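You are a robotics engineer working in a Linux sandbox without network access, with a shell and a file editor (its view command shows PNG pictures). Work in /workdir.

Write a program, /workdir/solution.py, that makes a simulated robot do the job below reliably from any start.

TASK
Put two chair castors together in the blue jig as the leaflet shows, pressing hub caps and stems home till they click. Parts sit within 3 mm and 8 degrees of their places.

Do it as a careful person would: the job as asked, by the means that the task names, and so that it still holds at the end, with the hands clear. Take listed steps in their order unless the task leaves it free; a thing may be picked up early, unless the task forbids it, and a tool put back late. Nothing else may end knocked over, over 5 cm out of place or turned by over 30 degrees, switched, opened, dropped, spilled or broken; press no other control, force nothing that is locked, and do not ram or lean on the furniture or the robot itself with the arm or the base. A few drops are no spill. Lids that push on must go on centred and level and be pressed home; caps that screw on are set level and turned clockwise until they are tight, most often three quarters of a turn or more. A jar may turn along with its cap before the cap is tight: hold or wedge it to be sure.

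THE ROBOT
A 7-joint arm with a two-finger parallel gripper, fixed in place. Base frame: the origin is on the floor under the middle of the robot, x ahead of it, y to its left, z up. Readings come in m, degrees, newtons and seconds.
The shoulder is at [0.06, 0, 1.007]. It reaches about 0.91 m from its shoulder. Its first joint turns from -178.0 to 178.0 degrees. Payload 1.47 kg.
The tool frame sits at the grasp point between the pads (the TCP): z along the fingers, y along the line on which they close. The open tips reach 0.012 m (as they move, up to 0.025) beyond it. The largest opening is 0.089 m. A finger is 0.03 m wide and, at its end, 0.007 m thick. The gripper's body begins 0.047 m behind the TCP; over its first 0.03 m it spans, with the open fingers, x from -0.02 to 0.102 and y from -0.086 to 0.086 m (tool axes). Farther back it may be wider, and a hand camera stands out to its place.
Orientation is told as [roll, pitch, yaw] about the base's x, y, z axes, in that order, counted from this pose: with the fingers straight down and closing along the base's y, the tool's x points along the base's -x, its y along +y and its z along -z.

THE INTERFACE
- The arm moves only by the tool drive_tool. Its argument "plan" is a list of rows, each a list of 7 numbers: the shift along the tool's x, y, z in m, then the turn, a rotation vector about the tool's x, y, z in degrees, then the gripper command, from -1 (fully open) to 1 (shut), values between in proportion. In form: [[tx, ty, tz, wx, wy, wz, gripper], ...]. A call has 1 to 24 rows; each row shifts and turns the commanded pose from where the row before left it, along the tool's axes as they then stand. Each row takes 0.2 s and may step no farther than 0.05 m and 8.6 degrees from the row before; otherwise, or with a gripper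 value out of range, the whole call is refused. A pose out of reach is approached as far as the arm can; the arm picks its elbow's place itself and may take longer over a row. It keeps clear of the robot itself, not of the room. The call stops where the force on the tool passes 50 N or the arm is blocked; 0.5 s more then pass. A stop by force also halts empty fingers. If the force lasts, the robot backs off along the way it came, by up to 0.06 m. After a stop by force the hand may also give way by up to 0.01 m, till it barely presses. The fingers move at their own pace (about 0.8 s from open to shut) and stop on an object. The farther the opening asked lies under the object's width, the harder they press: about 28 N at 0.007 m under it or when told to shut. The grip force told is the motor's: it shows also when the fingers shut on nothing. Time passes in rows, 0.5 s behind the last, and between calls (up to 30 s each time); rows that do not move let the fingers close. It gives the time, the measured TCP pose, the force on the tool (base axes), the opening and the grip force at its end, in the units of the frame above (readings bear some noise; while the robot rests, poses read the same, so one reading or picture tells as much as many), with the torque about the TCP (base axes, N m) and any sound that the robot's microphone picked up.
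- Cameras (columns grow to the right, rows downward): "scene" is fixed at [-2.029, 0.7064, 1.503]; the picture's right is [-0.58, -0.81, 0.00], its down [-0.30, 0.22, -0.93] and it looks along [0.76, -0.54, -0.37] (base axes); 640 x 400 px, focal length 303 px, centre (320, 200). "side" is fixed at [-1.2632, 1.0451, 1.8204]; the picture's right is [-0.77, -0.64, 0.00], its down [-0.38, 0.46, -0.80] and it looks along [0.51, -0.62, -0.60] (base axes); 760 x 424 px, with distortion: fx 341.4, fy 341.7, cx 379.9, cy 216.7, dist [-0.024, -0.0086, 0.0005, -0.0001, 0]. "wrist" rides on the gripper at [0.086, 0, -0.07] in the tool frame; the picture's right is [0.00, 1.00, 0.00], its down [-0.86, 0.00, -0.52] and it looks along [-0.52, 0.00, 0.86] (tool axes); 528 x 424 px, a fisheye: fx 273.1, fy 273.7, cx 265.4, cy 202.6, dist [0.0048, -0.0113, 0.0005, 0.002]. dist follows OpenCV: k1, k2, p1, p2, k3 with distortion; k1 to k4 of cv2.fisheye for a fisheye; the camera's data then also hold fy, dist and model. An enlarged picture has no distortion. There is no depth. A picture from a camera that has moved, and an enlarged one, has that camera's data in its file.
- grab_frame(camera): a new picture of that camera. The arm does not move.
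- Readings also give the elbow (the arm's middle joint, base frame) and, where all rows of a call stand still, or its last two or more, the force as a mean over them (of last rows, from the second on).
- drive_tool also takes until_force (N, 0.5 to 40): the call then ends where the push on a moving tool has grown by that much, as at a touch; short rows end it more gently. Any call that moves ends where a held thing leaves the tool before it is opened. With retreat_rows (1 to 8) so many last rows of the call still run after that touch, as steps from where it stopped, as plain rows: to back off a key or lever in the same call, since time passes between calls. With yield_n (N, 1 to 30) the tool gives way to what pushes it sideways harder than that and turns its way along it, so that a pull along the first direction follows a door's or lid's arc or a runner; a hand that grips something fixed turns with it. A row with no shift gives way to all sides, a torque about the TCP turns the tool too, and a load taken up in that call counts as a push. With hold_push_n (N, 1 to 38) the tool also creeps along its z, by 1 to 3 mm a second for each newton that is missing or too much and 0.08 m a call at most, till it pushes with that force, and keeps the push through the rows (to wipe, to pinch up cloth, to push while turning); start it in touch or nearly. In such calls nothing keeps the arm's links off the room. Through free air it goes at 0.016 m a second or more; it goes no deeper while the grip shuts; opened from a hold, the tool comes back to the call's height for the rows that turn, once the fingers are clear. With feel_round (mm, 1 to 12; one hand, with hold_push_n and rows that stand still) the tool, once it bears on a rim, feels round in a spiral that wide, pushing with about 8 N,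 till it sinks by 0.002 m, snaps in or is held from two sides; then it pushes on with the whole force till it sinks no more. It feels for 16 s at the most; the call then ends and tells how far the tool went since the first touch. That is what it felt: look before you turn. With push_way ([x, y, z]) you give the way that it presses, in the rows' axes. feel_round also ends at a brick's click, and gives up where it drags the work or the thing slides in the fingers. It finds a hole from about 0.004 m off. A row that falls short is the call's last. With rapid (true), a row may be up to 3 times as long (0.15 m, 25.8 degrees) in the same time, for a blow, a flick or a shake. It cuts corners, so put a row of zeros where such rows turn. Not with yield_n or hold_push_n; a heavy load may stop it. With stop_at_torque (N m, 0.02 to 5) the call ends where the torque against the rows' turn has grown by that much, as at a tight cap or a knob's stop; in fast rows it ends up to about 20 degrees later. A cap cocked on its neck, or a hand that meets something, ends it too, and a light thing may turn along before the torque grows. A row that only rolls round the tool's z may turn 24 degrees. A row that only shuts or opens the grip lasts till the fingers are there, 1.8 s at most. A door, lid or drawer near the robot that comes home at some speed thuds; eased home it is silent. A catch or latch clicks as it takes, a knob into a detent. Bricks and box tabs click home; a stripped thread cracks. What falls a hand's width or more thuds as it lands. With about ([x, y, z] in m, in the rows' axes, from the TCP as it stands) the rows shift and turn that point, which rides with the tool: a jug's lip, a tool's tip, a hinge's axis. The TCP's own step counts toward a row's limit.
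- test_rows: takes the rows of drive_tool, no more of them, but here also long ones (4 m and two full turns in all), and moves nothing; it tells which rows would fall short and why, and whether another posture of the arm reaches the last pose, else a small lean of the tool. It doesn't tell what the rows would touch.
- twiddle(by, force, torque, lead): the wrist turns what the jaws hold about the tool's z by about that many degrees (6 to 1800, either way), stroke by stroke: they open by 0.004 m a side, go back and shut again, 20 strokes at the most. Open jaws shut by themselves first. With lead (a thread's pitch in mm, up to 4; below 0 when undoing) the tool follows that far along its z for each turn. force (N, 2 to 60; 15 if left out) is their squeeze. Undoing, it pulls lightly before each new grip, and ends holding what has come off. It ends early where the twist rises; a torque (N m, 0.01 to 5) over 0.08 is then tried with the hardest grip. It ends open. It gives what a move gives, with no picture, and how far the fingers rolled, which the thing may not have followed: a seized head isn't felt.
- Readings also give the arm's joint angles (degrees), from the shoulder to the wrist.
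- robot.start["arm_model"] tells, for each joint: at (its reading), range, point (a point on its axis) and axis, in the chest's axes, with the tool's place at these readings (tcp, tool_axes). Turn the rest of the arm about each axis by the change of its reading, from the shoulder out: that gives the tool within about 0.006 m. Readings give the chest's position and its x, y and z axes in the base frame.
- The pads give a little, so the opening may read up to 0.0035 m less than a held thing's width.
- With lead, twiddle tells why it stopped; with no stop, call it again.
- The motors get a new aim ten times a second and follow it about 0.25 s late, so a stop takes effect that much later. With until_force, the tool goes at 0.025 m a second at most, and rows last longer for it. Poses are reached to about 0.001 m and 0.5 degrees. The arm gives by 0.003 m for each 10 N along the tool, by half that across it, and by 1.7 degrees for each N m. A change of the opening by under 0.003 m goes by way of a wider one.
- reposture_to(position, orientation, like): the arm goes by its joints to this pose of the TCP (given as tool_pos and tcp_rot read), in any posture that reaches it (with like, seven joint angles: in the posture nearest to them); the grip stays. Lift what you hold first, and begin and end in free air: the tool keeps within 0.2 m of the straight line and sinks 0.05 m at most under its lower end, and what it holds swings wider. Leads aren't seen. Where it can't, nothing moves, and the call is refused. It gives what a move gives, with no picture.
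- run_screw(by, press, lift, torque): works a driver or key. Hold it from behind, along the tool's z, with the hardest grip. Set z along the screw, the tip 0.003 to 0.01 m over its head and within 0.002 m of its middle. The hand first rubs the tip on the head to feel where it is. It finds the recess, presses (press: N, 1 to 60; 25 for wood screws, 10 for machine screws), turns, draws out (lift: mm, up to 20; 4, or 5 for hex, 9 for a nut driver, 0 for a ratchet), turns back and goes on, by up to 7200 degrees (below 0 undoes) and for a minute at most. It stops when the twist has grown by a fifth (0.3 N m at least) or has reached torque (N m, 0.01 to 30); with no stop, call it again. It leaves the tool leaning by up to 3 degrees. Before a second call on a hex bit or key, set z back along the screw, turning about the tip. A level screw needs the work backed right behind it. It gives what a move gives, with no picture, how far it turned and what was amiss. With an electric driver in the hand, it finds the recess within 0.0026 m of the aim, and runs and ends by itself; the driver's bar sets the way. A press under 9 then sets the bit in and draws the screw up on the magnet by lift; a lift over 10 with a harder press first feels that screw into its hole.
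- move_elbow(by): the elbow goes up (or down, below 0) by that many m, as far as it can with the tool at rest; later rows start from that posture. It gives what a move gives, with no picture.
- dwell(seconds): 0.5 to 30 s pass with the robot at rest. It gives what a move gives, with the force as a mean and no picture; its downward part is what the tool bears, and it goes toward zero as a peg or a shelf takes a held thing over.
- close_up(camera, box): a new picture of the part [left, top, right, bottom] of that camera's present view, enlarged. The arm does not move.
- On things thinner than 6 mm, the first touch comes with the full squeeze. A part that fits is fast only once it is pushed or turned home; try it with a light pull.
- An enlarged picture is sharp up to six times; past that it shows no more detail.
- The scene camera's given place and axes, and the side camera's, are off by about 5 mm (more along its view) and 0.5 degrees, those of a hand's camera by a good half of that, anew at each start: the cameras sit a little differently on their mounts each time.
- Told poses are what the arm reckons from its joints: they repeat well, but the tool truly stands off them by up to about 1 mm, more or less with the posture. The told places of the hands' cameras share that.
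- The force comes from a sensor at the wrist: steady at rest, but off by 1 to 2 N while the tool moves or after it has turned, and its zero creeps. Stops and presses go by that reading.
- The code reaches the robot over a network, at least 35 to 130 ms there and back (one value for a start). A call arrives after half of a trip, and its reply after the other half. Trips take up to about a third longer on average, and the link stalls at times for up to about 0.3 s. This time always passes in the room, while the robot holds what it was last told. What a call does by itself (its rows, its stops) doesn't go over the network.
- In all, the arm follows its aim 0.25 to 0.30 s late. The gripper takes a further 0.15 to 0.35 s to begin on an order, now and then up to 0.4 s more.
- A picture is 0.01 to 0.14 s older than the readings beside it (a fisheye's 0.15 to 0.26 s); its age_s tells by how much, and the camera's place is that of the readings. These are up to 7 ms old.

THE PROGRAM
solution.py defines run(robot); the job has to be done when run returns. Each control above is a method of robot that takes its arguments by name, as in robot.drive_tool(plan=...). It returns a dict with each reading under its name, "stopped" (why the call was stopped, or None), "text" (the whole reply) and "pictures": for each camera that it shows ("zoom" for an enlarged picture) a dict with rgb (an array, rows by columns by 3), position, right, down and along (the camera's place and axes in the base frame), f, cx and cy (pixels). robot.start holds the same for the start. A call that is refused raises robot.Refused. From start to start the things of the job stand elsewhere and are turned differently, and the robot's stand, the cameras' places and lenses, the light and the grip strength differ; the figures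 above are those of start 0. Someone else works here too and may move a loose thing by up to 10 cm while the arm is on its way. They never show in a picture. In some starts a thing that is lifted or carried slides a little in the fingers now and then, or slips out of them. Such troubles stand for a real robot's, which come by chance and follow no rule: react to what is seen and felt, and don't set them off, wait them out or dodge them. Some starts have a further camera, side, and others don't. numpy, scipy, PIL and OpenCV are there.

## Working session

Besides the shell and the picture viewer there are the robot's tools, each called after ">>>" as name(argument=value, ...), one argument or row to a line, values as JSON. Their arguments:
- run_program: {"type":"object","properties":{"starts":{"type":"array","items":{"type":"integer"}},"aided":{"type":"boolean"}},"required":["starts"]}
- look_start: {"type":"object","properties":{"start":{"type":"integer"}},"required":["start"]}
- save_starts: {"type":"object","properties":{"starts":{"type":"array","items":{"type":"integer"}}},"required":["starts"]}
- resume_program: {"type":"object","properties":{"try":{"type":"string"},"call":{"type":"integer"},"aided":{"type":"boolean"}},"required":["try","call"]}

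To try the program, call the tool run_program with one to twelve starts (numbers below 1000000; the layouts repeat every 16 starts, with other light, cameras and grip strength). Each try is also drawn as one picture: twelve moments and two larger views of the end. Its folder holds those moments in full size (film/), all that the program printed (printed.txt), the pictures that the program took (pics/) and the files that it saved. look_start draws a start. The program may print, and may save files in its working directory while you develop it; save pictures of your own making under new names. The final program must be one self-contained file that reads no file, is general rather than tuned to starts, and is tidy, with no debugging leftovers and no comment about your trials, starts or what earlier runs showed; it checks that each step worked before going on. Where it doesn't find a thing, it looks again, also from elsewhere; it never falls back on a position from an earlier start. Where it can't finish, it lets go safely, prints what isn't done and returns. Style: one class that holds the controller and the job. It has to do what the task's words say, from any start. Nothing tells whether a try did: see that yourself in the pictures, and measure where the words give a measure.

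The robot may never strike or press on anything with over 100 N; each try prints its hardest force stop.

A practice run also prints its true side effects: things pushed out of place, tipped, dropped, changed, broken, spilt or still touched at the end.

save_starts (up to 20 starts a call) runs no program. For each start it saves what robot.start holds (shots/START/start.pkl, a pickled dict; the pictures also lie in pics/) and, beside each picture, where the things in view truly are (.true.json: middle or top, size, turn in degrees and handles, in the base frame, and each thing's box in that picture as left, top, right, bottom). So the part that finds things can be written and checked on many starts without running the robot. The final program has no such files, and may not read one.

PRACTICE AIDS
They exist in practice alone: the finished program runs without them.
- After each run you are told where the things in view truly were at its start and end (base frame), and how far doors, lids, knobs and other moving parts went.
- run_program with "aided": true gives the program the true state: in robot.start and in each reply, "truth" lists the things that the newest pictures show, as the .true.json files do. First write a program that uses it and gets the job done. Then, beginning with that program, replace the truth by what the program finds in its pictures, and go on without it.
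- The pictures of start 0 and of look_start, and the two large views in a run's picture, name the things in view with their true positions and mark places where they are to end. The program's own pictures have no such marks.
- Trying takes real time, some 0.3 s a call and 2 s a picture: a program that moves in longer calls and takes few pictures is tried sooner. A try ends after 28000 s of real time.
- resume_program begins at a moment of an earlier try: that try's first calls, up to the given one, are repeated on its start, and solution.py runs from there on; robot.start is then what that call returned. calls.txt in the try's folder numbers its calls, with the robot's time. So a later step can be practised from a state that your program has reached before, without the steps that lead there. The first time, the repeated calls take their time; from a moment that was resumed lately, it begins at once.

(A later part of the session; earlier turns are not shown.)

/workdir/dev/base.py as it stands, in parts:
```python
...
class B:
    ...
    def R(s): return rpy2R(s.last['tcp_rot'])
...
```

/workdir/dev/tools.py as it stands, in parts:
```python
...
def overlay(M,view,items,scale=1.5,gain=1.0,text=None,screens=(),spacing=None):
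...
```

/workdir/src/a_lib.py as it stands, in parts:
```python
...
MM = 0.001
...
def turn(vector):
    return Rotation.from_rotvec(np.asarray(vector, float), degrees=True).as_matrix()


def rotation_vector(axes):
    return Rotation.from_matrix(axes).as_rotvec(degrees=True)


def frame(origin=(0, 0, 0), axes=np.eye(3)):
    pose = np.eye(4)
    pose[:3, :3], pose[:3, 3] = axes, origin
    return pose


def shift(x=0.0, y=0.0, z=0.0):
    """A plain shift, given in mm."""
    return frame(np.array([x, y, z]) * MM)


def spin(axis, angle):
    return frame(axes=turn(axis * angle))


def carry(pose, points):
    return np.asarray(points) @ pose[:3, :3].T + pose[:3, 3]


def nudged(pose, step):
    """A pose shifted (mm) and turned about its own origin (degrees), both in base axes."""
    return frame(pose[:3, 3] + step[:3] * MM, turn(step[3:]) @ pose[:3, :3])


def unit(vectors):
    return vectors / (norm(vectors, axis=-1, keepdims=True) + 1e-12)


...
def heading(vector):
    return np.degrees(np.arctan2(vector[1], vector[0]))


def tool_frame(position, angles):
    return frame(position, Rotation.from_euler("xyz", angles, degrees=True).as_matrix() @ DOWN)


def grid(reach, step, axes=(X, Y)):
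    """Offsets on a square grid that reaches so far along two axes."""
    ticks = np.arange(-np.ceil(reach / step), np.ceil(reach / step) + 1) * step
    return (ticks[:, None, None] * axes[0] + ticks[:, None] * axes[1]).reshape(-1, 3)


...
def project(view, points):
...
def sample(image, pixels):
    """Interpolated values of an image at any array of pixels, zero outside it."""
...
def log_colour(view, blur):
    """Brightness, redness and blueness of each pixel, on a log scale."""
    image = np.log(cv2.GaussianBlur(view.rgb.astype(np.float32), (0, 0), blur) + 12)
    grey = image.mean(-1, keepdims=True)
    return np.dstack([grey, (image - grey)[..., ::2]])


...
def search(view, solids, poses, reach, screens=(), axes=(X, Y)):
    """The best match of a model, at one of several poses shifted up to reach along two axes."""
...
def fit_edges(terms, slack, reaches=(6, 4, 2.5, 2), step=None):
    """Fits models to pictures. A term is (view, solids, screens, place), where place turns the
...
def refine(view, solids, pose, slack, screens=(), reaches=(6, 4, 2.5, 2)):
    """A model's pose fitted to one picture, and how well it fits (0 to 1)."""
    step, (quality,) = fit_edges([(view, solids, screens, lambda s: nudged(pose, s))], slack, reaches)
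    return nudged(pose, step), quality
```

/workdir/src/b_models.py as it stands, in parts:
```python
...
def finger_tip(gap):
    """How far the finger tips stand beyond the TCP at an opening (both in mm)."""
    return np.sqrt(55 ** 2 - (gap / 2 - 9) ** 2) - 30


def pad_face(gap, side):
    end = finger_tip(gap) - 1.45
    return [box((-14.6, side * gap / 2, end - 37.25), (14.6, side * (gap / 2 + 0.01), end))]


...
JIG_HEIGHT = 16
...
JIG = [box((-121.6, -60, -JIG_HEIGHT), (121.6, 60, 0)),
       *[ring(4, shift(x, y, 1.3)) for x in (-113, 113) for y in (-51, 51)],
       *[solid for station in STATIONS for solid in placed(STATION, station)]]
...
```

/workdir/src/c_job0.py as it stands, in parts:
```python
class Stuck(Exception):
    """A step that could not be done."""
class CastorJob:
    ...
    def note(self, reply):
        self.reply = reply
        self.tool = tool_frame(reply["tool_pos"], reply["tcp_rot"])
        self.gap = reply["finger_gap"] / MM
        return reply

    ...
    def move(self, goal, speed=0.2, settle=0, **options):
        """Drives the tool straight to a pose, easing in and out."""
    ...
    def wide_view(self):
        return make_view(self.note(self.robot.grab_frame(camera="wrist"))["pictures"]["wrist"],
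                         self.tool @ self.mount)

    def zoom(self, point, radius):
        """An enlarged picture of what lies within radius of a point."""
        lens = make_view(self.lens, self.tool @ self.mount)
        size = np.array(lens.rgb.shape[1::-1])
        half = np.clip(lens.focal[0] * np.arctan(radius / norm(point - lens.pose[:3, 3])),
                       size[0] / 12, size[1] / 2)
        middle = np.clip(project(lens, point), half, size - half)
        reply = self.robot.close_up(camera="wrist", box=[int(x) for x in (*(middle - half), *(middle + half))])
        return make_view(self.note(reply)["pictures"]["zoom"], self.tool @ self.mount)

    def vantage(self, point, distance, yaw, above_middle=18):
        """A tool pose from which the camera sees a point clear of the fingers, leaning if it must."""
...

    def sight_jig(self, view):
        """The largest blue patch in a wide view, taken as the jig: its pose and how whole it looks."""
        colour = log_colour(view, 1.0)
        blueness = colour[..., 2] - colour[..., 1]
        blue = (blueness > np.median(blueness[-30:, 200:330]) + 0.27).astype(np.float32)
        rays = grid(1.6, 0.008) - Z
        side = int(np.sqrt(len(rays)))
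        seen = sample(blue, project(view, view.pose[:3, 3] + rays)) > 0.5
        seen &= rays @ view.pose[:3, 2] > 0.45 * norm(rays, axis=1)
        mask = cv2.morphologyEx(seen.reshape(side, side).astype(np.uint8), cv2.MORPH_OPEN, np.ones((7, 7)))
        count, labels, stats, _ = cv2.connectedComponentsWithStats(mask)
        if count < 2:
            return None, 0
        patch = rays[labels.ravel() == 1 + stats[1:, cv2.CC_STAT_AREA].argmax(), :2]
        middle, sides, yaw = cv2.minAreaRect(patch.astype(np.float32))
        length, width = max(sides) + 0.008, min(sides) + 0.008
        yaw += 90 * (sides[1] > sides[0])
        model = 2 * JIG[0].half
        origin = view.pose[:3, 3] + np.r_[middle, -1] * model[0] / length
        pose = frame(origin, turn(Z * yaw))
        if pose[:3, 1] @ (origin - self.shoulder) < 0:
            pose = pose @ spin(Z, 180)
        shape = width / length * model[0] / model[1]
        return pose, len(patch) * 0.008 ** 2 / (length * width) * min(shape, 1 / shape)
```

View /tmp/a.png

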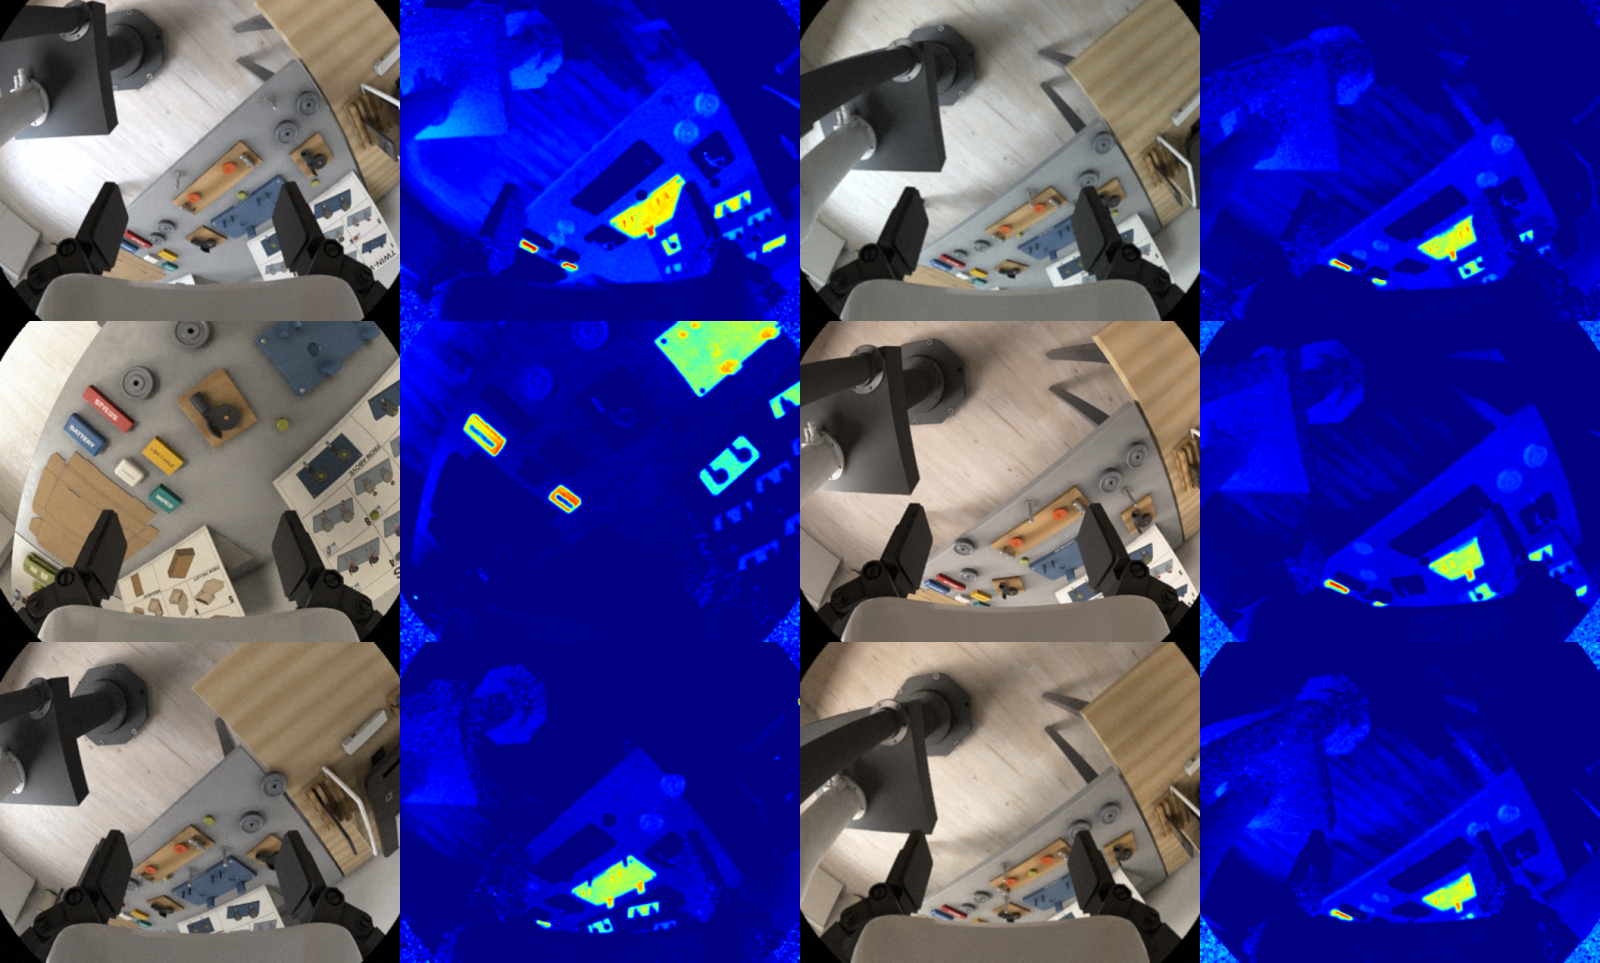

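```bash
cd /workdir/src; python - <<'E'
s=open('c_job0.py').read()
a=s.index('    def sight_jig')
s=s[:a]+'''    # ------------------------------------------------------------ the jig

    def sight_jig(self, view):
        """The pose that the jig would have if it were the largest blue patch in a wide view."""
        colour = log_colour(view, 1.0)
        blueness = colour[..., 2] - colour[..., 1]
        blue = (blueness > np.median(blueness[-30:, 200:330]) + 0.27).astype(np.float32)
        rays = grid(1.6, 0.008) - Z
        seen = sample(blue, project(view, view.pose[:3, 3] + rays)) > 0.5
        seen &= rays @ view.pose[:3, 2] > 0.45 * norm(rays, axis=1)
        mask = seen.reshape(int(np.sqrt(len(rays))), -1).astype(np.uint8)
        count, labels, stats, _ = cv2.connectedComponentsWithStats(
            cv2.morphologyEx(mask, cv2.MORPH_OPEN, np.ones((11, 11))))
        if count < 2:
            return None
        patch = rays[labels.ravel() == 1 + stats[1:, cv2.CC_STAT_AREA].argmax(), :2]
        middle, sides, yaw = cv2.minAreaRect(patch.astype(np.float32))
        origin = view.pose[:3, 3] + np.r_[middle, -1] * 2 * JIG[0].half[0] / (max(sides) + 0.008)
        pose = frame(origin, turn(Z * (yaw + 90 * (sides[1] > sides[0]))))
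        return pose if pose[:3, 1] @ (origin - self.shoulder) > 0 else pose @ spin(Z, 180)

    def match_jig(self, view, pose, reach):
        poses = [frame(pose[:3, 3] + unit(pose[:3, 3] - view.pose[:3, 3]) * deeper, pose[:3, :3]) @ spin(Z, yaw)
                 for deeper in (-reach, 0, reach) for yaw in (-1.5, 0, 1.5)]
        return refine(view, JIG, search(view, JIG, poses, reach), [9, 9, 9, 0, 0, 3], reaches=(10, 6, 4, 2.5, 2))

    def find_jig(self):
        """Comes over the jig at the height that the arm started from, looking round if need be."""
        height = self.tool[2, 3]
        sweeps = [frame(self.shoulder) @ spin(Z, a) @ frame(-self.shoulder) @ self.tool for a in (-35, 35, -70, 70)]
        for attempt in range(10):
            view = self.wide_view()
            pose = self.sight_jig(view)
            if pose is None or attempt % 3 == 2:
                self.move(sweeps[attempt % 4], settle=2)
                continue
            if attempt:
                self.jig, quality = self.match_jig(self.zoom(pose[:3, 3], 0.15), pose, 0.012)
                if quality > 0.45:
                    return
            ray = pose[:3, 3] - view.pose[:3, 3]
            goal = self.vantage(view.pose[:3, 3] + ray * min(1, 0.36 / -ray[2]), min(-ray[2], 0.36),
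                                heading(pose[:3, 0]) - 90)
            goal[2, 3] = height
            self.move(goal, settle=2)
        raise Stuck("the jig was not found")

    def calibrate(self):
        """Finds how the camera really sits, from the finger pads and from the jig seen from three sides."""
        told, sightings = self.mount, []
        for side in (-1, 1):
            pad = pad_face(self.gap, side)
            view = self.zoom(carry(self.tool, pad[0].pose[:3, 3]), 0.03)
            seen = search(view, pad, [self.tool], 6 * MM, axes=view.pose[:3, :2].T)
            sightings.append((view, pad, self.tool, seen))
        self.yaw = heading(self.jig[:3, 0]) - 90
        for aside, span in ((60, 0.26), (-60, 0.26), (0, 0.2)):
            self.move(self.vantage(self.jig[:3, 3], span, self.yaw + aside), settle=2)
            for x in (-0.065, 0.065):
                view = self.zoom(carry(self.jig, X * x), 0.075)
                sightings.append((view, JIG, None, search(view, JIG, [self.jig], 8 * MM)))

        def place(step, view, pose):
            camera = view.pose @ nudged(np.eye(4), step[:6])
            return view.pose @ inv(camera) @ (nudged(self.jig, step[6:]) if pose is None else pose)

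        def misfit(step):
            return np.concatenate([(place(step, view, pose) - seen)[:3, 3] / MM
                                   for view, _, pose, seen in sightings] + [step / slack])

        slack = np.array([3, 3, 3, 0.3, 0.3, 0.3, 9, 9, 9, 0.05, 0.05, 1])
        slopes = np.column_stack([(misfit(d) - misfit(0 * d)) / 0.01 for d in np.eye(12) * 0.01])
        step = -np.linalg.lstsq(slopes, misfit(np.zeros(12)), rcond=None)[0]
        terms = [(view, solids, (), lambda s, view=view, pose=pose: place(s, view, pose))
                 for view, solids, pose, _ in sightings]
        self.debug = (terms, step, sightings, self.jig)
        step, qualities = fit_edges(terms, slack, (12, 8, 6, 4, 3, 2, 2), step)
        print(step, np.round(qualities, 2))
        self.mount, self.jig = told @ nudged(np.eye(4), step[:6]), nudged(self.jig, step[6:])
        self.table = self.jig[2, 3] - JIG_HEIGHT * MM
'''
open('c_job0.py','w').write(s)
E
cat > x_gather.py <<'E'

import pickle
np.set_printoptions(precision=2,suppress=True,linewidth=200)
def run(robot):
    j=CastorJob(robot)
    j.find_jig(); j0=j.jig; m0=j.mount
    j.calibrate()
    U=np.array([1,-1,0])/2**.5; V=np.array([1,1,0])/2**.5
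    print('jig',np.array([[P[:3,3]@U,P[:3,3]@V,P[2,3]] for P in (j0,j.jig)]).ravel()*1000,heading(j.jig[:3,0]))
    tiles=[]
    for x,y in ((-0.3,-0.19),(-0.3,0.01),(-0.1,0.01),(0.1,0.01),(0.3,0.01),(0.3,-0.19),(0.1,-0.19),(-0.1,-0.19)):
        P=carry(j.jig,[x,y,-0.016])
        g=j.vantage(P,0.34,j.yaw)
        j.move(g,settle=2)
        v=j.zoom(P,0.135); tiles.append((P,v,j.tool))
    w=j.wide_view()
    pickle.dump(dict(tiles=tiles,jig=j.jig,mount=j.mount,m0=m0,j0=j0,sight=j.debug[2],wide=w),open('log.pkl','wb'))
E
cat a_lib.py b_models.py c_job0.py x_gather.py > ../solution.py
```

```text
(no output)
```

>>> run_program(
  starts=[0,19],
)

```text
start 0: the program crashed; ended at 0 s after 1 calls; force stops 0; side effects: none; picture: runs/007_start0/film.png
truly, at the start (base frame, m): castor axle middle [0.088, 0.564, 0.759], turned -103.0 degrees; grey castor wheel middle [0.159, 0.616, 0.739], turned -40.0 degrees; grey castor wheel middle [0.089, 0.655, 0.739], turned 135.0 degrees; castor body middle [0.222, 0.703, 0.757], turned -45.0 degrees; brake disc middle [0.245, 0.488, 0.752], turned -42.0 degrees; castor axle middle [0.276, 0.37, 0.759], turned -28.0 degrees; grey castor wheel middle [0.478, 0.316, 0.739], turned 136.0 degrees; grey castor wheel middle [0.546, 0.277, 0.739], turned 48.0 degrees; castor body middle [0.539, 0.435, 0.757], turned -42.0 degrees; brake disc middle [0.337, 0.405, 0.752], turned -42.0 degrees; hub cap middle [0.314, 0.744, 0.736], turned -144.0 degrees; castor stem middle [0.224, 0.529, 0.758], turned -42.0 degrees; hub cap middle [0.346, 0.532, 0.736], turned 38.0 degrees; castor stem middle [0.38, 0.388, 0.758], turned -42.0 degrees; castor parts board middle [0.302, 0.458, 0.743], turned -42.0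 degrees
truly, at the end (base frame, m): castor axle middle [0.088, 0.564, 0.759], turned -103.0 degrees; grey castor wheel middle [0.159, 0.616, 0.739], turned -40.0 degrees; grey castor wheel middle [0.089, 0.655, 0.739], turned 135.0 degrees; castor body middle [0.222, 0.703, 0.757], turned -45.0 degrees; brake disc middle [0.245, 0.488, 0.752], turned -42.0 degrees; castor axle middle [0.276, 0.37, 0.759], turned -28.0 degrees; grey castor wheel middle [0.478, 0.316, 0.739], turned 136.0 degrees; grey castor wheel middle [0.546, 0.277, 0.739], turned 48.0 degrees; castor body middle [0.539, 0.435, 0.757], turned -42.0 degrees; brake disc middle [0.337, 0.405, 0.752], turned -42.0 degrees; hub cap middle [0.314, 0.744, 0.736], turned -144.0 degrees; castor stem middle [0.224, 0.529, 0.758], turned -42.0 degrees; hub cap middle [0.346, 0.532, 0.736], turned 38.0 degrees; castor stem middle [0.38, 0.388, 0.758], turned -42.0 degrees; castor parts board middle [0.302, 0.458, 0.743], turned -42.0 degrees
Traceback (most recent call last):
  File "solution.py", line 536, in run
    j.find_jig(); j0=j.jig; m0=j.mount
    ~~~~~~~~~~^^
  File "solution.py", line 482, in find_jig
    view = self.wide_view()
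  File "solution.py", line 428, in wide_view
    return make_view(self.note(self.robot.grab_frame(camera="wrist"))["pictures"]["wrist"],
                     ~~~~~~~~~^^^^^^^^^^^^^^^^^^^^^^^^^^^^^^^^^^^^^^^
  File "solution.py", line 390, in note
    self.tool = tool_frame(reply["tool_pos"], reply["tcp_rot"])
                           ~~~~~^^^^^^^^^^^^
KeyError: 'tool_pos'

start 19: the program crashed; ended at 0 s after 1 calls; force stops 0; side effects: none; picture: runs/007_start19/film.png
truly, at the start (base frame, m): castor axle middle [0.189, 0.465, 0.759], turned -16.0 degrees; grey castor wheel middle [0.127, 0.634, 0.739], turned -50.0 degrees; grey castor wheel middle [0.066, 0.682, 0.739], turned -41.0 degrees; castor body middle [0.234, 0.766, 0.757], turned -48.0 degrees; brake disc middle [0.202, 0.53, 0.752], turned -45.0 degrees; castor axle middle [0.159, 0.691, 0.759], turned 119.0 degrees; grey castor wheel middle [0.327, 0.313, 0.739], turned -88.0 degrees; grey castor wheel middle [0.465, 0.31, 0.739], turned -154.0 degrees; castor body middle [0.534, 0.432, 0.757], turned -76.0 degrees; brake disc middle [0.289, 0.442, 0.752], turned -45.0 degrees; castor stem middle [0.182, 0.571, 0.758], turned -45.0 degrees; hub cap middle [0.39, 0.471, 0.736], turned -40.0 degrees; castor stem middle [0.331, 0.423, 0.758], turned -45.0 degrees; castor parts board middle [0.257, 0.497, 0.743], turned -45.0 degrees
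truly, at the end (base frame, m): castor axle middle [0.189, 0.465, 0.759], turned -16.0 degrees; grey castor wheel middle [0.127, 0.634, 0.739], turned -50.0 degrees; grey castor wheel middle [0.066, 0.682, 0.739], turned -41.0 degrees; castor body middle [0.234, 0.766, 0.757], turned -48.0 degrees; brake disc middle [0.202, 0.53, 0.752], turned -45.0 degrees; castor axle middle [0.159, 0.691, 0.759], turned 119.0 degrees; grey castor wheel middle [0.327, 0.313, 0.739], turned -88.0 degrees; grey castor wheel middle [0.465, 0.31, 0.739], turned -154.0 degrees; castor body middle [0.534, 0.432, 0.757], turned -76.0 degrees; brake disc middle [0.289, 0.442, 0.752], turned -45.0 degrees; castor stem middle [0.182, 0.571, 0.758], turned -45.0 degrees; hub cap middle [0.39, 0.471, 0.736], turned -40.0 degrees; castor stem middle [0.331, 0.423, 0.758], turned -45.0 degrees; castor parts board middle [0.257, 0.497, 0.743], turned -45.0 degrees
Traceback (most recent call last):
  File "solution.py", line 536, in run
    j.find_jig(); j0=j.jig; m0=j.mount
    ~~~~~~~~~~^^
  File "solution.py", line 482, in find_jig
    view = self.wide_view()
  File "solution.py", line 428, in wide_view
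    return make_view(self.note(self.robot.grab_frame(camera="wrist"))["pictures"]["wrist"],
                     ~~~~~~~~~^^^^^^^^^^^^^^^^^^^^^^^^^^^^^^^^^^^^^^^
  File "solution.py", line 390, in note
    self.tool = tool_frame(reply["tool_pos"], reply["tcp_rot"])
                           ~~~~~^^^^^^^^^^^^
KeyError: 'tool_pos'
```

```bash
cd /workdir/src; sed -i 's/self.note(self.robot.grab_frame(camera="wrist"))\["pictures"\]\["wrist"\],/self.robot.grab_frame(camera="wrist")["pictures"]["wrist"],/; s/self.note(reply)\["pictures"\]\["zoom"\]/reply["pictures"]["zoom"]/' c_job0.py
cat >> x_gather.py <<'E'
    if abs(j.jig[:3,3]@V-0.698)<0.01 and abs(j.jig[:3,3]@U+0.12)<0.01 and abs(robot.start['tool_pos'][0]-0.0542)<1e-4:
        def show(t,g): print(t,(j.tool[:3,3]-g[:3,3])*1000,rotation_vector(j.tool[:3,:3]@g[:3,:3].T),j.reply['wrist_force'],j.reply['t'],j.reply['stopped'])
        g=tool_frame(carry(j.jig,[0,0,0.06]),[0,0,j.yaw])
        j.move(g); show('arr',g)
        for k in range(2): j.note(robot.drive_tool(plan=[[0,0,0,0,0,0,-1]])); show('zero',g)
        for k in range(2): j.move(g); show('corr',g)
        for d in ((1,0,0),(0,1,0),(0,0,-1),(-0.5,0,0),(10,0,0),(0,0,-10)):
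            g=shift(*d)@g; j.move(g); show(d,g); j.note(robot.dwell(seconds=0.5)); show('  dw',g)
        j.command=1.0; j.note(robot.drive_tool(plan=[[0,0,0,0,0,0,1]])); print(j.reply['text'])
        for sp in (0.025,0.005):
            g=tool_frame(carry(j.jig,[0,0,0.035]),[0,0,j.yaw]); j.move(g)
            j.move(shift(z=-16)@g,speed=sp,until_force=5); print(j.reply['text'][:300]); print('tip above jig',(j.tool[2,3]-j.jig[2,3])*1000-finger_tip(0))
            for k in range(2):
                j.note(robot.drive_tool(plan=[[0,0,0,0,0,0,1]]*3)); print('still',(j.tool[2,3]-j.jig[2,3])*1000-finger_tip(0),j.reply['wrist_force'])
            for k in range(3):
                j.note(robot.drive_tool(plan=[[0,0,0.001,0,0,0,1]]+[[0,0,0,0,0,0,1]]*2)); print('+1',(j.tool[2,3]-j.jig[2,3])*1000-finger_tip(0),j.reply['wrist_force'])
        j.move(g)
E
cat a_lib.py b_models.py c_job0.py x_gather.py > ../solution.py
```

```text
(no output)
```

>>> run_program(
  starts=[0],
)

```text
start 0: the program ran to its end; ended at 79 s after 65 calls; force stops 0; side effects: none; picture: runs/008_start0/film.png
truly, at the start (base frame, m): castor axle middle [0.088, 0.564, 0.759], turned -103.0 degrees; grey castor wheel middle [0.159, 0.616, 0.739], turned -40.0 degrees; grey castor wheel middle [0.089, 0.655, 0.739], turned 135.0 degrees; castor body middle [0.222, 0.703, 0.757], turned -45.0 degrees; brake disc middle [0.245, 0.488, 0.752], turned -42.0 degrees; castor axle middle [0.276, 0.37, 0.759], turned -28.0 degrees; grey castor wheel middle [0.478, 0.316, 0.739], turned 136.0 degrees; grey castor wheel middle [0.546, 0.277, 0.739], turned 48.0 degrees; castor body middle [0.539, 0.435, 0.757], turned -42.0 degrees; brake disc middle [0.337, 0.405, 0.752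], turned -42.0 degrees; hub cap middle [0.314, 0.744, 0.736], turned -144.0 degrees; castor stem middle [0.224, 0.529, 0.758], turned -42.0 degrees; hub cap middle [0.346, 0.532, 0.736], turned 38.0 degrees; castor stem middle [0.38, 0.388, 0.758], turned -42.0 degrees; castor parts board middle [0.302, 0.458, 0.743], turned -42.0 degrees
truly, at the end (base frame, m): castor axle middle [0.088, 0.564, 0.759], turned -103.0 degrees; grey castor wheel middle [0.159, 0.616, 0.739], turned -40.0 degrees; grey castor wheel middle [0.089, 0.655, 0.739], turned 135.0 degrees; castor body middle [0.222, 0.703, 0.757], turned -45.0 degrees; brake disc middle [0.245, 0.488, 0.752], turned -42.0 degrees; castor axle middle [0.276, 0.37, 0.759], turned -28.0 degrees; grey castor wheel middle [0.478, 0.316, 0.739], turned 136.0 degrees; grey castor wheel middle [0.546, 0.277, 0.739], turned 48.0 degrees; castor body middle [0.539, 0.435, 0.757], turned -42.0 degrees; hub cap middle [0.314, 0.744, 0.736], turned -144.0 degrees; castor stem middle [0.224, 0.529, 0.758], turned -42.0 degrees; hub cap middle [0.346, 0.532, 0.736], turned 38.0 degrees; castor parts board middle [0.302, 0.458, 0.743], turned -42.0 degrees; body rest middle [0.542, 0.439, 0.745], turned -42.0 degrees; body rest middle [0.225, 0.707, 0.745], turned -45.0 degrees; leaflet middle [0.496, 0.795, 0.863], turned -45.0 degrees
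  1.41] [-0.21  0.07  0.12] [-1.6, -3.4, -0.2] 46.0 None
(1, 0, 0) [-0.1   0.09 -1.29] [ 0.21 -0.21 -0.38] [-1.5, -3.5, -0.1] 46.8 None
  dw [-0.1   0.19 -0.99] [ 0.21 -0.21 -0.38] [-1.4, -3.5, -0.1] 47.8 None
(0, 1, 0) [-0.   -0.91  0.01] [ 0.21 -0.21  0.12] [-1.3, -3.5, -0.3] 48.6 None
  dw [-0.1  -0.91 -0.19] [ 0.21 -0.21  0.12] [-1.2, -3.6, -0.2] 49.7 None
(0, 0, -1) [ 0.5  -0.11  0.51] [-0.21  0.07  0.12] [-1.3, -3.4, -0.4] 50.5 None
  dw [-0.6   0.49  0.41] [-0.21  0.07  0.12] [-1.5, -3.5, -0.2] 51.6 None
(-0.5, 0, 0) [ 0.8  -0.41  0.11] [-0.21  0.07  0.12] [-1.3, -3.5, -0.2] 52.4 None
  dw [ 0.8  -0.31  0.21] [-0.21  0.07  0.12] [-1.3, -3.6, -0.4] 53.5 None
(10, 0, 0) [-0.2   0.29 -0.59] [ 0.56  0.28 -0.37] [-1.3, -3.1, 0.0] 54.3 None
  dw [-0.1  -0.11 -0.59] [ 0.49  0.21 -0.37] [-1.4, -3.4, 0.0] 55.3 None
(0, 0, -10) [0.3  0.19 0.41] [-0.21  0.07  0.12] [-1.2, -3.5, -0.1] 56.1 None
  dw [ 0.2  -0.01  0.11] [-0.21  0.07  0.12] [-1.4, -3.3, -0.5] 57.2 None
t: 59.0
tool_pos: [0.419, 0.5794, 0.7944]
tcp_rot: [0.1, -0.2, -134.5]
wrist_force: [-1.5, -3.5, -0.2]
mean force: [-1.33, -3.37, -0.24]
torque: [0.55, -0.25, 0.02]
finger_gap: 0.0
grasp_force: 22.8
joint angles: [61.0, 54.3, -4.7, 64.1, 4.3, 62.0, 10.7]
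elbow: [0.1939, 0.2331, 1.136]
joints allow a turn about the tool's z of: [180.0, -200.0]
chest position: [-0.0003, -0.0, 1.007]
chest axes: [[1.0, 0.0, 0.0], [0.0, 1.0, 0.0], [0.0, 0.0, 1.0]]
t: 61.7
tool_pos: [0.4077, 0.5791, 0.7702]
tcp_rot: [0.0, 0.0, -134.4]
wrist_force: [-0.7, 0.0, 0.7]
torque: [-0.04, -0.07, 0.01]
finger_gap: 0.0
grasp_force: 22.8
joint angles: [61.7, 54.5, -4.3, 67.9, 4.2, 57.8, 11.4]
elbow: [0.1911, 0.235, 1.135]
joints allow a turn about the tool's z of: [180.0,
tip above jig 0.6488655005689239
still 0.6488655005689239 [-0.5, 0.3, 0.2]
still 0.6488655005689239 [-0.2, 0.4, 0.2]
+1 0.6488655005689239 [-0.5, 0.0, 2.3]
+1 0.6488655005689239 [-0.9, -0.9, 4.0]
+1 0.6488655005689239 [-1.4, -1.7, 5.8]
t: 71.9
tool_pos: [0.4084, 0.5787, 0.7702]
tcp_rot: [0.0, 0.0, -134.9]
wrist_force: [-0.4, -0.3, 0.5]
torque: [0.01, -0.06, 0.0]
finger_gap: 0.0
grasp_force: 22.0
joint angles: [61.6, 54.5, -4.3, 68.0, 4.1, 57.7, 11.9]
elbow: [0.1911, 0.235, 1.1351]
joints allow a turn about the tool's z of: [180.0,
tip above jig 0.6488655005689239
still 0.6488655005689239 [-0.4, 0.0, 0.1]
still 0.6488655005689239 [-0.3, 0.0, 0.2]
+1 0.6488655005689239 [-0.5, -0.1, 2.1]
+1 0.6488655005689239 [-0.8, -1.0, 4.1]
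+1 0.6488655005689239 [-1.4, -1.5, 5.5]
```

```bash
cd /workdir; head -32 runs/008_start0/printed.txt; python - <<'E'
import pickle,numpy as np
from scipy.spatial.transform import Rotation as R
c=pickle.load(open('dev/cal.pkl','rb'))[0][0]
M=np.eye(4);M[:3,3]=[0.08624,0,-0.07];M[:3,:3]=R.from_euler('xyz',[-31.14,0,90],degrees=True).as_matrix()
d=pickle.load(open('runs/008_start0/log.pkl','rb'))
for m in (M@c,d['mount'],d['m0']): print(m[:3,3]*1000,R.from_matrix(m[:3,:3]).as_euler('xyz',degrees=True))
E
```

```text
[ 0.07  4.07  2.08 -0.17 -0.17  0.12 -4.99 -3.56 -0.31  0.01  0.02 -0.11] [0.9  0.53 0.63 0.73 0.67 0.77 0.75 0.74]
jig [-119.29  703.75  745.6  -120.3   697.7   745.29] -44.73774663170583
arr [ 1.   -1.41 -0.19] [ 0.21 -0.07 -0.38] [-1.3, -3.5, -0.1] 42.7 None
zero [ 0.9  -1.11  0.01] [ 0.21 -0.21 -0.38] [-1.1, -3.4, 0.2] 43.5 None
zero [ 0.8  -1.11  0.11] [ 0.21 -0.21 -0.38] [-1.1, -3.4, 0.1] 44.3 None
corr [ 0.8   0.29 -0.39] [-0.21  0.07  0.12] [-1.3, -3.6, -0.1] 45.1 None
corr [-0.5   0.19  1.41] [-0.21  0.07  0.12] [-1.6, -3.4, -0.2] 46.0 None
(1, 0, 0) [-0.1   0.09 -1.29] [ 0.21 -0.21 -0.38] [-1.5, -3.5, -0.1] 46.8 None
  dw [-0.1   0.19 -0.99] [ 0.21 -0.21 -0.38] [-1.4, -3.5, -0.1] 47.8 None
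(0, 1, 0) [-0.   -0.91  0.01] [ 0.21 -0.21  0.12] [-1.3, -3.5, -0.3] 48.6 None
  dw [-0.1  -0.91 -0.19] [ 0.21 -0.21  0.12] [-1.2, -3.6, -0.2] 49.7 None
(0, 0, -1) [ 0.5  -0.11  0.51] [-0.21  0.07  0.12] [-1.3, -3.4, -0.4] 50.5 None
  dw [-0.6   0.49  0.41] [-0.21  0.07  0.12] [-1.5, -3.5, -0.2] 51.6 None
(-0.5, 0, 0) [ 0.8  -0.41  0.11] [-0.21  0.07  0.12] [-1.3, -3.5, -0.2] 52.4 None
  dw [ 0.8  -0.31  0.21] [-0.21  0.07  0.12] [-1.3, -3.6, -0.4] 53.5 None
(10, 0, 0) [-0.2   0.29 -0.59] [ 0.56  0.28 -0.37] [-1.3, -3.1, 0.0] 54.3 None
  dw [-0.1  -0.11 -0.59] [ 0.49  0.21 -0.37] [-1.4, -3.4, 0.0] 55.3 None
(0, 0, -10) [0.3  0.19 0.41] [-0.21  0.07  0.12] [-1.2, -3.5, -0.1] 56.1 None
  dw [ 0.2  -0.01  0.11] [-0.21  0.07  0.12] [-1.4, -3.3, -0.5] 57.2 None
t: 59.0
tool_pos: [0.419, 0.5794, 0.7944]
tcp_rot: [0.1, -0.2, -134.5]
wrist_force: [-1.5, -3.5, -0.2]
mean force: [-1.33, -3.37, -0.24]
torque: [0.55, -0.25, 0.02]
finger_gap: 0.0
grasp_force: 22.8
joint angles: [61.0, 54.3, -4.7, 64.1, 4.3, 62.0, 10.7]
elbow: [0.1939, 0.2331, 1.136]
joints allow a turn about the tool's z of: [180.0, -200.0]
chest position: [-0.0003, -0.0, 1.007]
chest axes: [[1.0, 0.0, 0.0], [0.0, 1.0, 0.0], [0.0, 0.0, 1.0]]
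[ 82.63806533   1.76971384 -70.63049742] [-31.40323286  -0.26517383  90.3934356 ]
[ 82.24501104   0.97702341 -70.62775783] [-31.33911969  -0.17862934  90.12708757]
[ 86.8   0.9 -70.3] [-31.1690573   -0.09647959  89.93377776]
```

```bash
cd /workdir/src; cat > x_ctl.py <<'E'

np.set_printoptions(precision=2,suppress=True,linewidth=200)
def run(robot):
    j=CastorJob(robot)
    def show(t,g): print(t,(j.tool[:3,3]-g[:3,3])*1000,rotation_vector(j.tool[:3,:3]@g[:3,:3].T),j.reply['joint angles'])
    g=tool_frame([0.40,0.55,0.85],[0,0,-135])
    j.move(g,settle=2); show('arr',g)
    def step(d,w=(0,0,0),n=1):
        nonlocal g
        dt=g[:3,:3].T@np.array(d)*MM
        j.note(robot.drive_tool(plan=[[*map(float,dt/n),*w,-1]]*n+[[0,0,0,0,0,0,-1]]*2)); g=shift(*d)@g@frame(axes=turn(w)); show(d,g)
    for k in range(10): step((0,0,-0.4))
    for k in range(6): step((0,0,0.4))
    for k in range(8): step((0.3,0.3,0))
    for k in range(4): step((0,0,20)); step((0,0,-20))
    for k in range(3): step((0,0,20)); step((0,0,-20),n=8)
    for k in range(8): step((0,0,-5),n=2)
E
cat a_lib.py b_models.py c_job0.py x_ctl.py > ../solution.py
```

```text
(no output)
```

>>> run_program(
  starts=[0],
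)

```text
start 0: the program ran to its end; ended at 67 s after 47 calls; force stops 0; side effects: none; picture: runs/009_start0/film.png
truly, at the start (base frame, m): castor axle middle [0.088, 0.564, 0.759], turned -103.0 degrees; grey castor wheel middle [0.159, 0.616, 0.739], turned -40.0 degrees; grey castor wheel middle [0.089, 0.655, 0.739], turned 135.0 degrees; castor body middle [0.222, 0.703, 0.757], turned -45.0 degrees; brake disc middle [0.245, 0.488, 0.752], turned -42.0 degrees; castor axle middle [0.276, 0.37, 0.759], turned -28.0 degrees; grey castor wheel middle [0.478, 0.316, 0.739], turned 136.0 degrees; grey castor wheel middle [0.546, 0.277, 0.739], turned 48.0 degrees; castor body middle [0.539, 0.435, 0.757], turned -42.0 degrees; brake disc middle [0.337, 0.405, 0.752], turned -42.0 degrees; hub cap middle [0.314, 0.744, 0.736], turned -144.0 degrees; castor stem middle [0.224, 0.529, 0.758], turned -42.0 degrees; hub cap middle [0.346, 0.532, 0.736], turned 38.0 degrees; castor stem middle [0.38, 0.388, 0.758], turned -42.0 degrees; castor parts board middle [0.302, 0.458, 0.743], turned -42.0 degrees
truly, at the end (base frame, m): castor axle middle [0.088, 0.564, 0.759], turned -103.0 degrees; grey castor wheel middle [0.159, 0.616, 0.739], turned -40.0 degrees; grey castor wheel middle [0.089, 0.655, 0.739], turned 135.0 degrees; castor body middle [0.222, 0.703, 0.757], turned -45.0 degrees; brake disc middle [0.245, 0.488, 0.752], turned -42.0 degrees; castor axle middle [0.276, 0.37, 0.759], turned -28.0 degrees; grey castor wheel middle [0.478, 0.316, 0.739], turned 136.0 degrees; grey castor wheel middle [0.546, 0.277, 0.739], turned 48.0 degrees; castor body middle [0.539, 0.435, 0.757], turned -42.0 degrees; brake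 disc middle [0.337, 0.405, 0.752], turned -42.0 degrees; hub cap middle [0.314, 0.744, 0.736], turned -144.0 degrees; castor stem middle [0.224, 0.529, 0.758], turned -42.0 degrees; hub cap middle [0.346, 0.532, 0.736], turned 38.0 degrees; castor stem middle [0.38, 0.388, 0.758], turned -42.0 degrees; castor parts board middle [0.302, 0.458, 0.743], turned -42.0 degrees; body rest middle [0.542, 0.439, 0.745], turned -42.0 degrees
.9, 13.5, 62.2, 6.0]
(0.3, 0.3, 0) [-0.5  0.4 -0.5] [ 0.   -0.14  0.1 ] [70.6, 43.1, -17.8, 76.6, 13.5, 62.3, 6.0]
(0.3, 0.3, 0) [-0.9  0.1 -0.5] [ 0.   -0.14  0.1 ] [70.6, 43.1, -17.8, 76.6, 13.5, 62.3, 6.0]
(0.3, 0.3, 0) [-0.7  0.8 -0.5] [ 0.   -0.14  0.1 ] [70.5, 43.3, -17.7, 76.2, 13.5, 62.5, 6.0]
(0.3, 0.3, 0) [-1.   0.5 -0.5] [ 0.   -0.14  0.1 ] [70.5, 43.3, -17.7, 76.2, 13.5, 62.5, 6.0]
(0.3, 0.3, 0) [-1.3  0.2 -0.5] [ 0.   -0.14  0.1 ] [70.5, 43.3, -17.7, 76.2, 13.5, 62.5, 6.0]
(0, 0, 20) [-0.4  0.3 -0.4] [ 0.   -0.14  0.1 ] [70.3, 42.2, -17.8, 74.7, 13.0, 65.0, 6.3]
(0, 0, -20) [-0.3 -0.2 -0.4] [ 0.   -0.14  0.1 ] [71.4, 43.6, -19.2, 76.1, 14.7, 62.6, 5.3]
(0, 0, 20) [-0.5  0.  -0.7] [ 0.   -0.14  0.1 ] [71.3, 42.4, -19.2, 74.7, 14.1, 65.1, 5.7]
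(0, 0, -20) [-0.5 -0.2 -0.3] [ 0.   -0.14  0.1 ] [71.1, 43.5, -18.7, 76.1, 14.3, 62.6, 5.5]
(0, 0, 20) [-0.8  0.  -0.1] [ 0.   -0.14  0.1 ] [71.0, 42.3, -18.8, 74.8, 13.7, 65.1, 5.9]
(0, 0, -20) [-0.5  0.5 -0.3] [ 0.   -0.14  0.1 ] [70.8, 43.5, -18.3, 76.0, 14.0, 62.6, 5.7]
(0, 0, 20) [-0.5  0.1 -0.1] [ 0.   -0.14  0.1 ] [70.7, 42.2, -18.4, 74.7, 13.4, 65.1, 6.1]
(0, 0, -20) [-0.7 -0.1 -0.5] [ 0.   -0.14  0.1 ] [70.6, 43.4, -17.9, 76.2, 13.7, 62.5, 5.9]
(0, 0, 20) [-0.8  0.2 -0.6] [ 0.   -0.14  0.1 ] [70.5, 42.2, -18.0, 74.7, 13.1, 65.0, 6.2]
(0, 0, -20) [-0.2  0.5 -0.7] [ 0.   -0.14  0.1 ] [70.3, 43.5, -17.5, 75.9, 13.4, 62.5, 6.1]
(0, 0, 20) [-0.3 -0.4 -0.5] [ 0.   -0.14  0.1 ] [71.5, 42.4, -19.6, 74.9, 14.3, 65.1, 5.6]
(0, 0, -20) [-0.6  0.4 -0.2] [ 0.   -0.14  0.1 ] [71.3, 43.6, -19.1, 76.0, 14.6, 62.7, 5.4]
(0, 0, 20) [-0.8  0.7 -0.3] [ 0.   -0.14  0.1 ] [71.2, 42.4, -19.1, 74.6, 14.0, 65.2, 5.8]
(0, 0, -20) [-0.6  0.7 -0.2] [ 0.   -0.14  0.1 ] [71.1, 43.7, -18.6, 75.8, 14.3, 62.7, 5.6]
(0, 0, -5) [-0.5  0.2 -0.7] [ 0.   -0.14  0.1 ] [71.0, 44.0, -18.5, 76.2, 14.3, 62.0, 5.5]
(0, 0, -5) [-0.6  0.5 -0.4] [ 0.   -0.14  0.1 ] [71.0, 44.2, -18.4, 76.5, 14.4, 61.4, 5.5]
(0, 0, -5) [-0.4  0.6 -0.2] [ 0.   -0.14  0.1 ] [70.9, 44.6, -18.2, 76.7, 14.5, 60.9, 5.5]
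(0, 0, -5) [-0.8  0.  -0. ] [ 0.   -0.14  0.1 ] [70.9, 44.8, -18.1, 77.1, 14.5, 60.2, 5.4]
(0, 0, -5) [-0.6  0.2 -0.1] [ 0.   -0.14  0.1 ] [70.8, 45.3, -18.0, 77.2, 14.6, 59.7, 5.4]
(0, 0, -5) [-0.3  0.4 -0.5] [ 0.   -0.14  0.1 ] [70.7, 45.7, -17.8, 77.3, 14.7, 59.1, 5.3]
(0, 0, -5) [-0.   0.3 -0.8] [ 0.   -0.14  0.1 ] [70.6, 46.1, -17.7, 77.6, 14.8, 58.5, 5.2]
(0, 0, -5) [-0.4  0.  -0.5] [ 0.   -0.14  0.1 ] [70.5, 46.4, -17.5, 77.8, 14.8, 57.9, 5.2]
```

```bash
cd /workdir; cat $(ls -d runs/*_start0 | tail -1)/printed.txt
```

```text
arr [-0.4  0.2 -0.8] [ 0.   -0.14  0.1 ] [70.8, 42.7, -17.9, 77.2, 13.5, 62.2, 5.9]
(0, 0, -0.4) [-0.4  0.2 -0.1] [ 0.   -0.14  0.1 ] [70.8, 42.6, -17.9, 77.2, 13.5, 62.2, 5.9]
(0, 0, -0.4) [-0.3  0.2  0.3] [ 0.   -0.14  0.1 ] [70.8, 42.6, -17.9, 77.2, 13.5, 62.2, 5.9]
(0, 0, -0.4) [-0.5  0.  -0.4] [ 0.   -0.14  0.1 ] [70.8, 42.7, -17.9, 77.3, 13.5, 62.1, 5.9]
(0, 0, -0.4) [-0.5  0.   0.1] [ 0.   -0.14  0.1 ] [70.8, 42.7, -17.9, 77.3, 13.5, 62.1, 5.9]
(0, 0, -0.4) [-0.5  0.2 -0.9] [ 0.   -0.14  0.1 ] [70.8, 42.8, -17.9, 77.3, 13.5, 61.9, 5.9]
(0, 0, -0.4) [-0.5  0.2 -0.4] [ 0.   -0.14  0.1 ] [70.8, 42.8, -17.9, 77.3, 13.5, 61.9, 5.9]
(0, 0, -0.4) [-0.5  0.2 -0.1] [ 0.   -0.14  0.1 ] [70.8, 42.8, -17.9, 77.3, 13.5, 61.9, 5.9]
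(0, 0, -0.4) [-0.8  0.1 -0.5] [ 0.   -0.14  0.1 ] [70.8, 42.8, -17.8, 77.4, 13.6, 61.8, 5.9]
(0, 0, -0.4) [-0.8  0.1 -0.1] [ 0.   -0.14  0.1 ] [70.8, 42.8, -17.8, 77.4, 13.6, 61.8, 5.9]
(0, 0, -0.4) [-0.3  0.2 -0.9] [ 0.   -0.14  0.1 ] [70.8, 42.9, -17.8, 77.4, 13.6, 61.7, 5.9]
(0, 0, 0.4) [-0.6  0.1  0.3] [ 0.   -0.14  0.1 ] [70.8, 42.8, -17.8, 77.4, 13.5, 61.8, 5.9]
(0, 0, 0.4) [-0.6  0.1 -0.3] [ 0.   -0.14  0.1 ] [70.8, 42.8, -17.8, 77.4, 13.5, 61.8, 5.9]
(0, 0, 0.4) [-0.6  0.1 -0.7] [ 0.   -0.14  0.1 ] [70.8, 42.8, -17.8, 77.4, 13.5, 61.8, 5.9]
(0, 0, 0.4) [-0.4  0.4 -0.2] [ 0.   -0.14  0.1 ] [70.8, 42.7, -17.8, 77.3, 13.5, 61.9, 5.9]
(0, 0, 0.4) [-0.3  0.3 -0.7] [ 0.   -0.14  0.1 ] [70.8, 42.7, -17.8, 77.3, 13.5, 61.9, 5.9]
(0, 0, 0.4) [-0.4  0.3  0.1] [ 0.   -0.14  0.1 ] [70.8, 42.7, -17.8, 77.3, 13.5, 62.0, 6.0]
(0.3, 0.3, 0) [-0.7 -0.1 -0.1] [ 0.   -0.14  0.1 ] [70.8, 42.7, -17.8, 77.3, 13.5, 62.0, 6.0]
(0.3, 0.3, 0) [-0.4  0.2 -0.3] [ 0.   -0.14  0.1 ] [70.7, 42.9, -17.8, 76.9, 13.5, 62.2, 6.0]
(0.3, 0.3, 0) [-0.7 -0.1 -0.3] [ 0.   -0.14  0.1 ] [70.7, 42.9, -17.8, 76.9, 13.5, 62.2, 6.0]
(0.3, 0.3, 0) [-0.5  0.4 -0.5] [ 0.   -0.14  0.1 ] [70.6, 43.1, -17.8, 76.6, 13.5, 62.3, 6.0]
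(0.3, 0.3, 0) [-0.9  0.1 -0.5] [ 0.   -0.14  0.1 ] [70.6, 43.1, -17.8, 76.6, 13.5, 62.3, 6.0]
(0.3, 0.3, 0) [-0.7  0.8 -0.5] [ 0.   -0.14  0.1 ] [70.5, 43.3, -17.7, 76.2, 13.5, 62.5, 6.0]
(0.3, 0.3, 0) [-1.   0.5 -0.5] [ 0.   -0.14  0.1 ] [70.5, 43.3, -17.7, 76.2, 13.5, 62.5, 6.0]
(0.3, 0.3, 0) [-1.3  0.2 -0.5] [ 0.   -0.14  0.1 ] [70.5, 43.3, -17.7, 76.2, 13.5, 62.5, 6.0]
(0, 0, 20) [-0.4  0.3 -0.4] [ 0.   -0.14  0.1 ] [70.3, 42.2, -17.8, 74.7, 13.0, 65.0, 6.3]
(0, 0, -20) [-0.3 -0.2 -0.4] [ 0.   -0.14  0.1 ] [71.4, 43.6, -19.2, 76.1, 14.7, 62.6, 5.3]
(0, 0, 20) [-0.5  0.  -0.7] [ 0.   -0.14  0.1 ] [71.3, 42.4, -19.2, 74.7, 14.1, 65.1, 5.7]
(0, 0, -20) [-0.5 -0.2 -0.3] [ 0.   -0.14  0.1 ] [71.1, 43.5, -18.7, 76.1, 14.3, 62.6, 5.5]
(0, 0, 20) [-0.8  0.  -0.1] [ 0.   -0.14  0.1 ] [71.0, 42.3, -18.8, 74.8, 13.7, 65.1, 5.9]
(0, 0, -20) [-0.5  0.5 -0.3] [ 0.   -0.14  0.1 ] [70.8, 43.5, -18.3, 76.0, 14.0, 62.6, 5.7]
(0, 0, 20) [-0.5  0.1 -0.1] [ 0.   -0.14  0.1 ] [70.7, 42.2, -18.4, 74.7, 13.4, 65.1, 6.1]
(0, 0, -20) [-0.7 -0.1 -0.5] [ 0.   -0.14  0.1 ] [70.6, 43.4, -17.9, 76.2, 13.7, 62.5, 5.9]
(0, 0, 20) [-0.8  0.2 -0.6] [ 0.   -0.14  0.1 ] [70.5, 42.2, -18.0, 74.7, 13.1, 65.0, 6.2]
(0, 0, -20) [-0.2  0.5 -0.7] [ 0.   -0.14  0.1 ] [70.3, 43.5, -17.5, 75.9, 13.4, 62.5, 6.1]
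(0, 0, 20) [-0.3 -0.4 -0.5] [ 0.   -0.14  0.1 ] [71.5, 42.4, -19.6, 74.9, 14.3, 65.1, 5.6]
(0, 0, -20) [-0.6  0.4 -0.2] [ 0.   -0.14  0.1 ] [71.3, 43.6, -19.1, 76.0, 14.6, 62.7, 5.4]
(0, 0, 20) [-0.8  0.7 -0.3] [ 0.   -0.14  0.1 ] [71.2, 42.4, -19.1, 74.6, 14.0, 65.2, 5.8]
(0, 0, -20) [-0.6  0.7 -0.2] [ 0.   -0.14  0.1 ] [71.1, 43.7, -18.6, 75.8, 14.3, 62.7, 5.6]
(0, 0, -5) [-0.5  0.2 -0.7] [ 0.   -0.14  0.1 ] [71.0, 44.0, -18.5, 76.2, 14.3, 62.0, 5.5]
(0, 0, -5) [-0.6  0.5 -0.4] [ 0.   -0.14  0.1 ] [71.0, 44.2, -18.4, 76.5, 14.4, 61.4, 5.5]
(0, 0, -5) [-0.4  0.6 -0.2] [ 0.   -0.14  0.1 ] [70.9, 44.6, -18.2, 76.7, 14.5, 60.9, 5.5]
(0, 0, -5) [-0.8  0.  -0. ] [ 0.   -0.14  0.1 ] [70.9, 44.8, -18.1, 77.1, 14.5, 60.2, 5.4]
(0, 0, -5) [-0.6  0.2 -0.1] [ 0.   -0.14  0.1 ] [70.8, 45.3, -18.0, 77.2, 14.6, 59.7, 5.4]
(0, 0, -5) [-0.3  0.4 -0.5] [ 0.   -0.14  0.1 ] [70.7, 45.7, -17.8, 77.3, 14.7, 59.1, 5.3]
(0, 0, -5) [-0.   0.3 -0.8] [ 0.   -0.14  0.1 ] [70.6, 46.1, -17.7, 77.6, 14.8, 58.5, 5.2]
(0, 0, -5) [-0.4  0.  -0.5] [ 0.   -0.14  0.1 ] [70.5, 46.4, -17.5, 77.8, 14.8, 57.9, 5.2]
```

```bash
cd /workdir; cat > dev/env.py <<'E'
import sys,os; sys.path.insert(0,'/workdir/dev')
from tools import *
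import tools
sheet=tools.grid
for _f in os.environ.get('SRC','a_lib.py b_models.py c_job0.py').split(): exec(compile(open('/workdir/src/'+_f).read(),_f,'exec'))
M=SimpleNamespace(model_edges=model_edges,project=project,carry=carry)
def ov(view,items,scale=1.0,gain=1.3,text=None,screens=(),spacing=None): return overlay(M,view,items,scale,float(gain),text,screens,spacing)
E
cat > /tmp/t.py <<'E'
exec(open('/workdir/dev/env.py').read())
d=pickle.load(open('runs/008_start0/log.pkl','rb'))
ims=[]
for view,solids,pose,seen in d['sight'][:4]:
    v=SimpleNamespace(**vars(view)); v.pose=view.pose@inv(d['m0'])@d['mount']
    ims.append(ov(v,[(solids,d['jig'] if pose is None else pose)],1,2 if pose is not None else 1.3))
for P,v,t in d['tiles']: ims.append(ov(v,[(JIG,d['jig'])],1,1.1))
sheet(ims,4,size=400)
E
python /tmp/t.py
```

```text
(no output)
```

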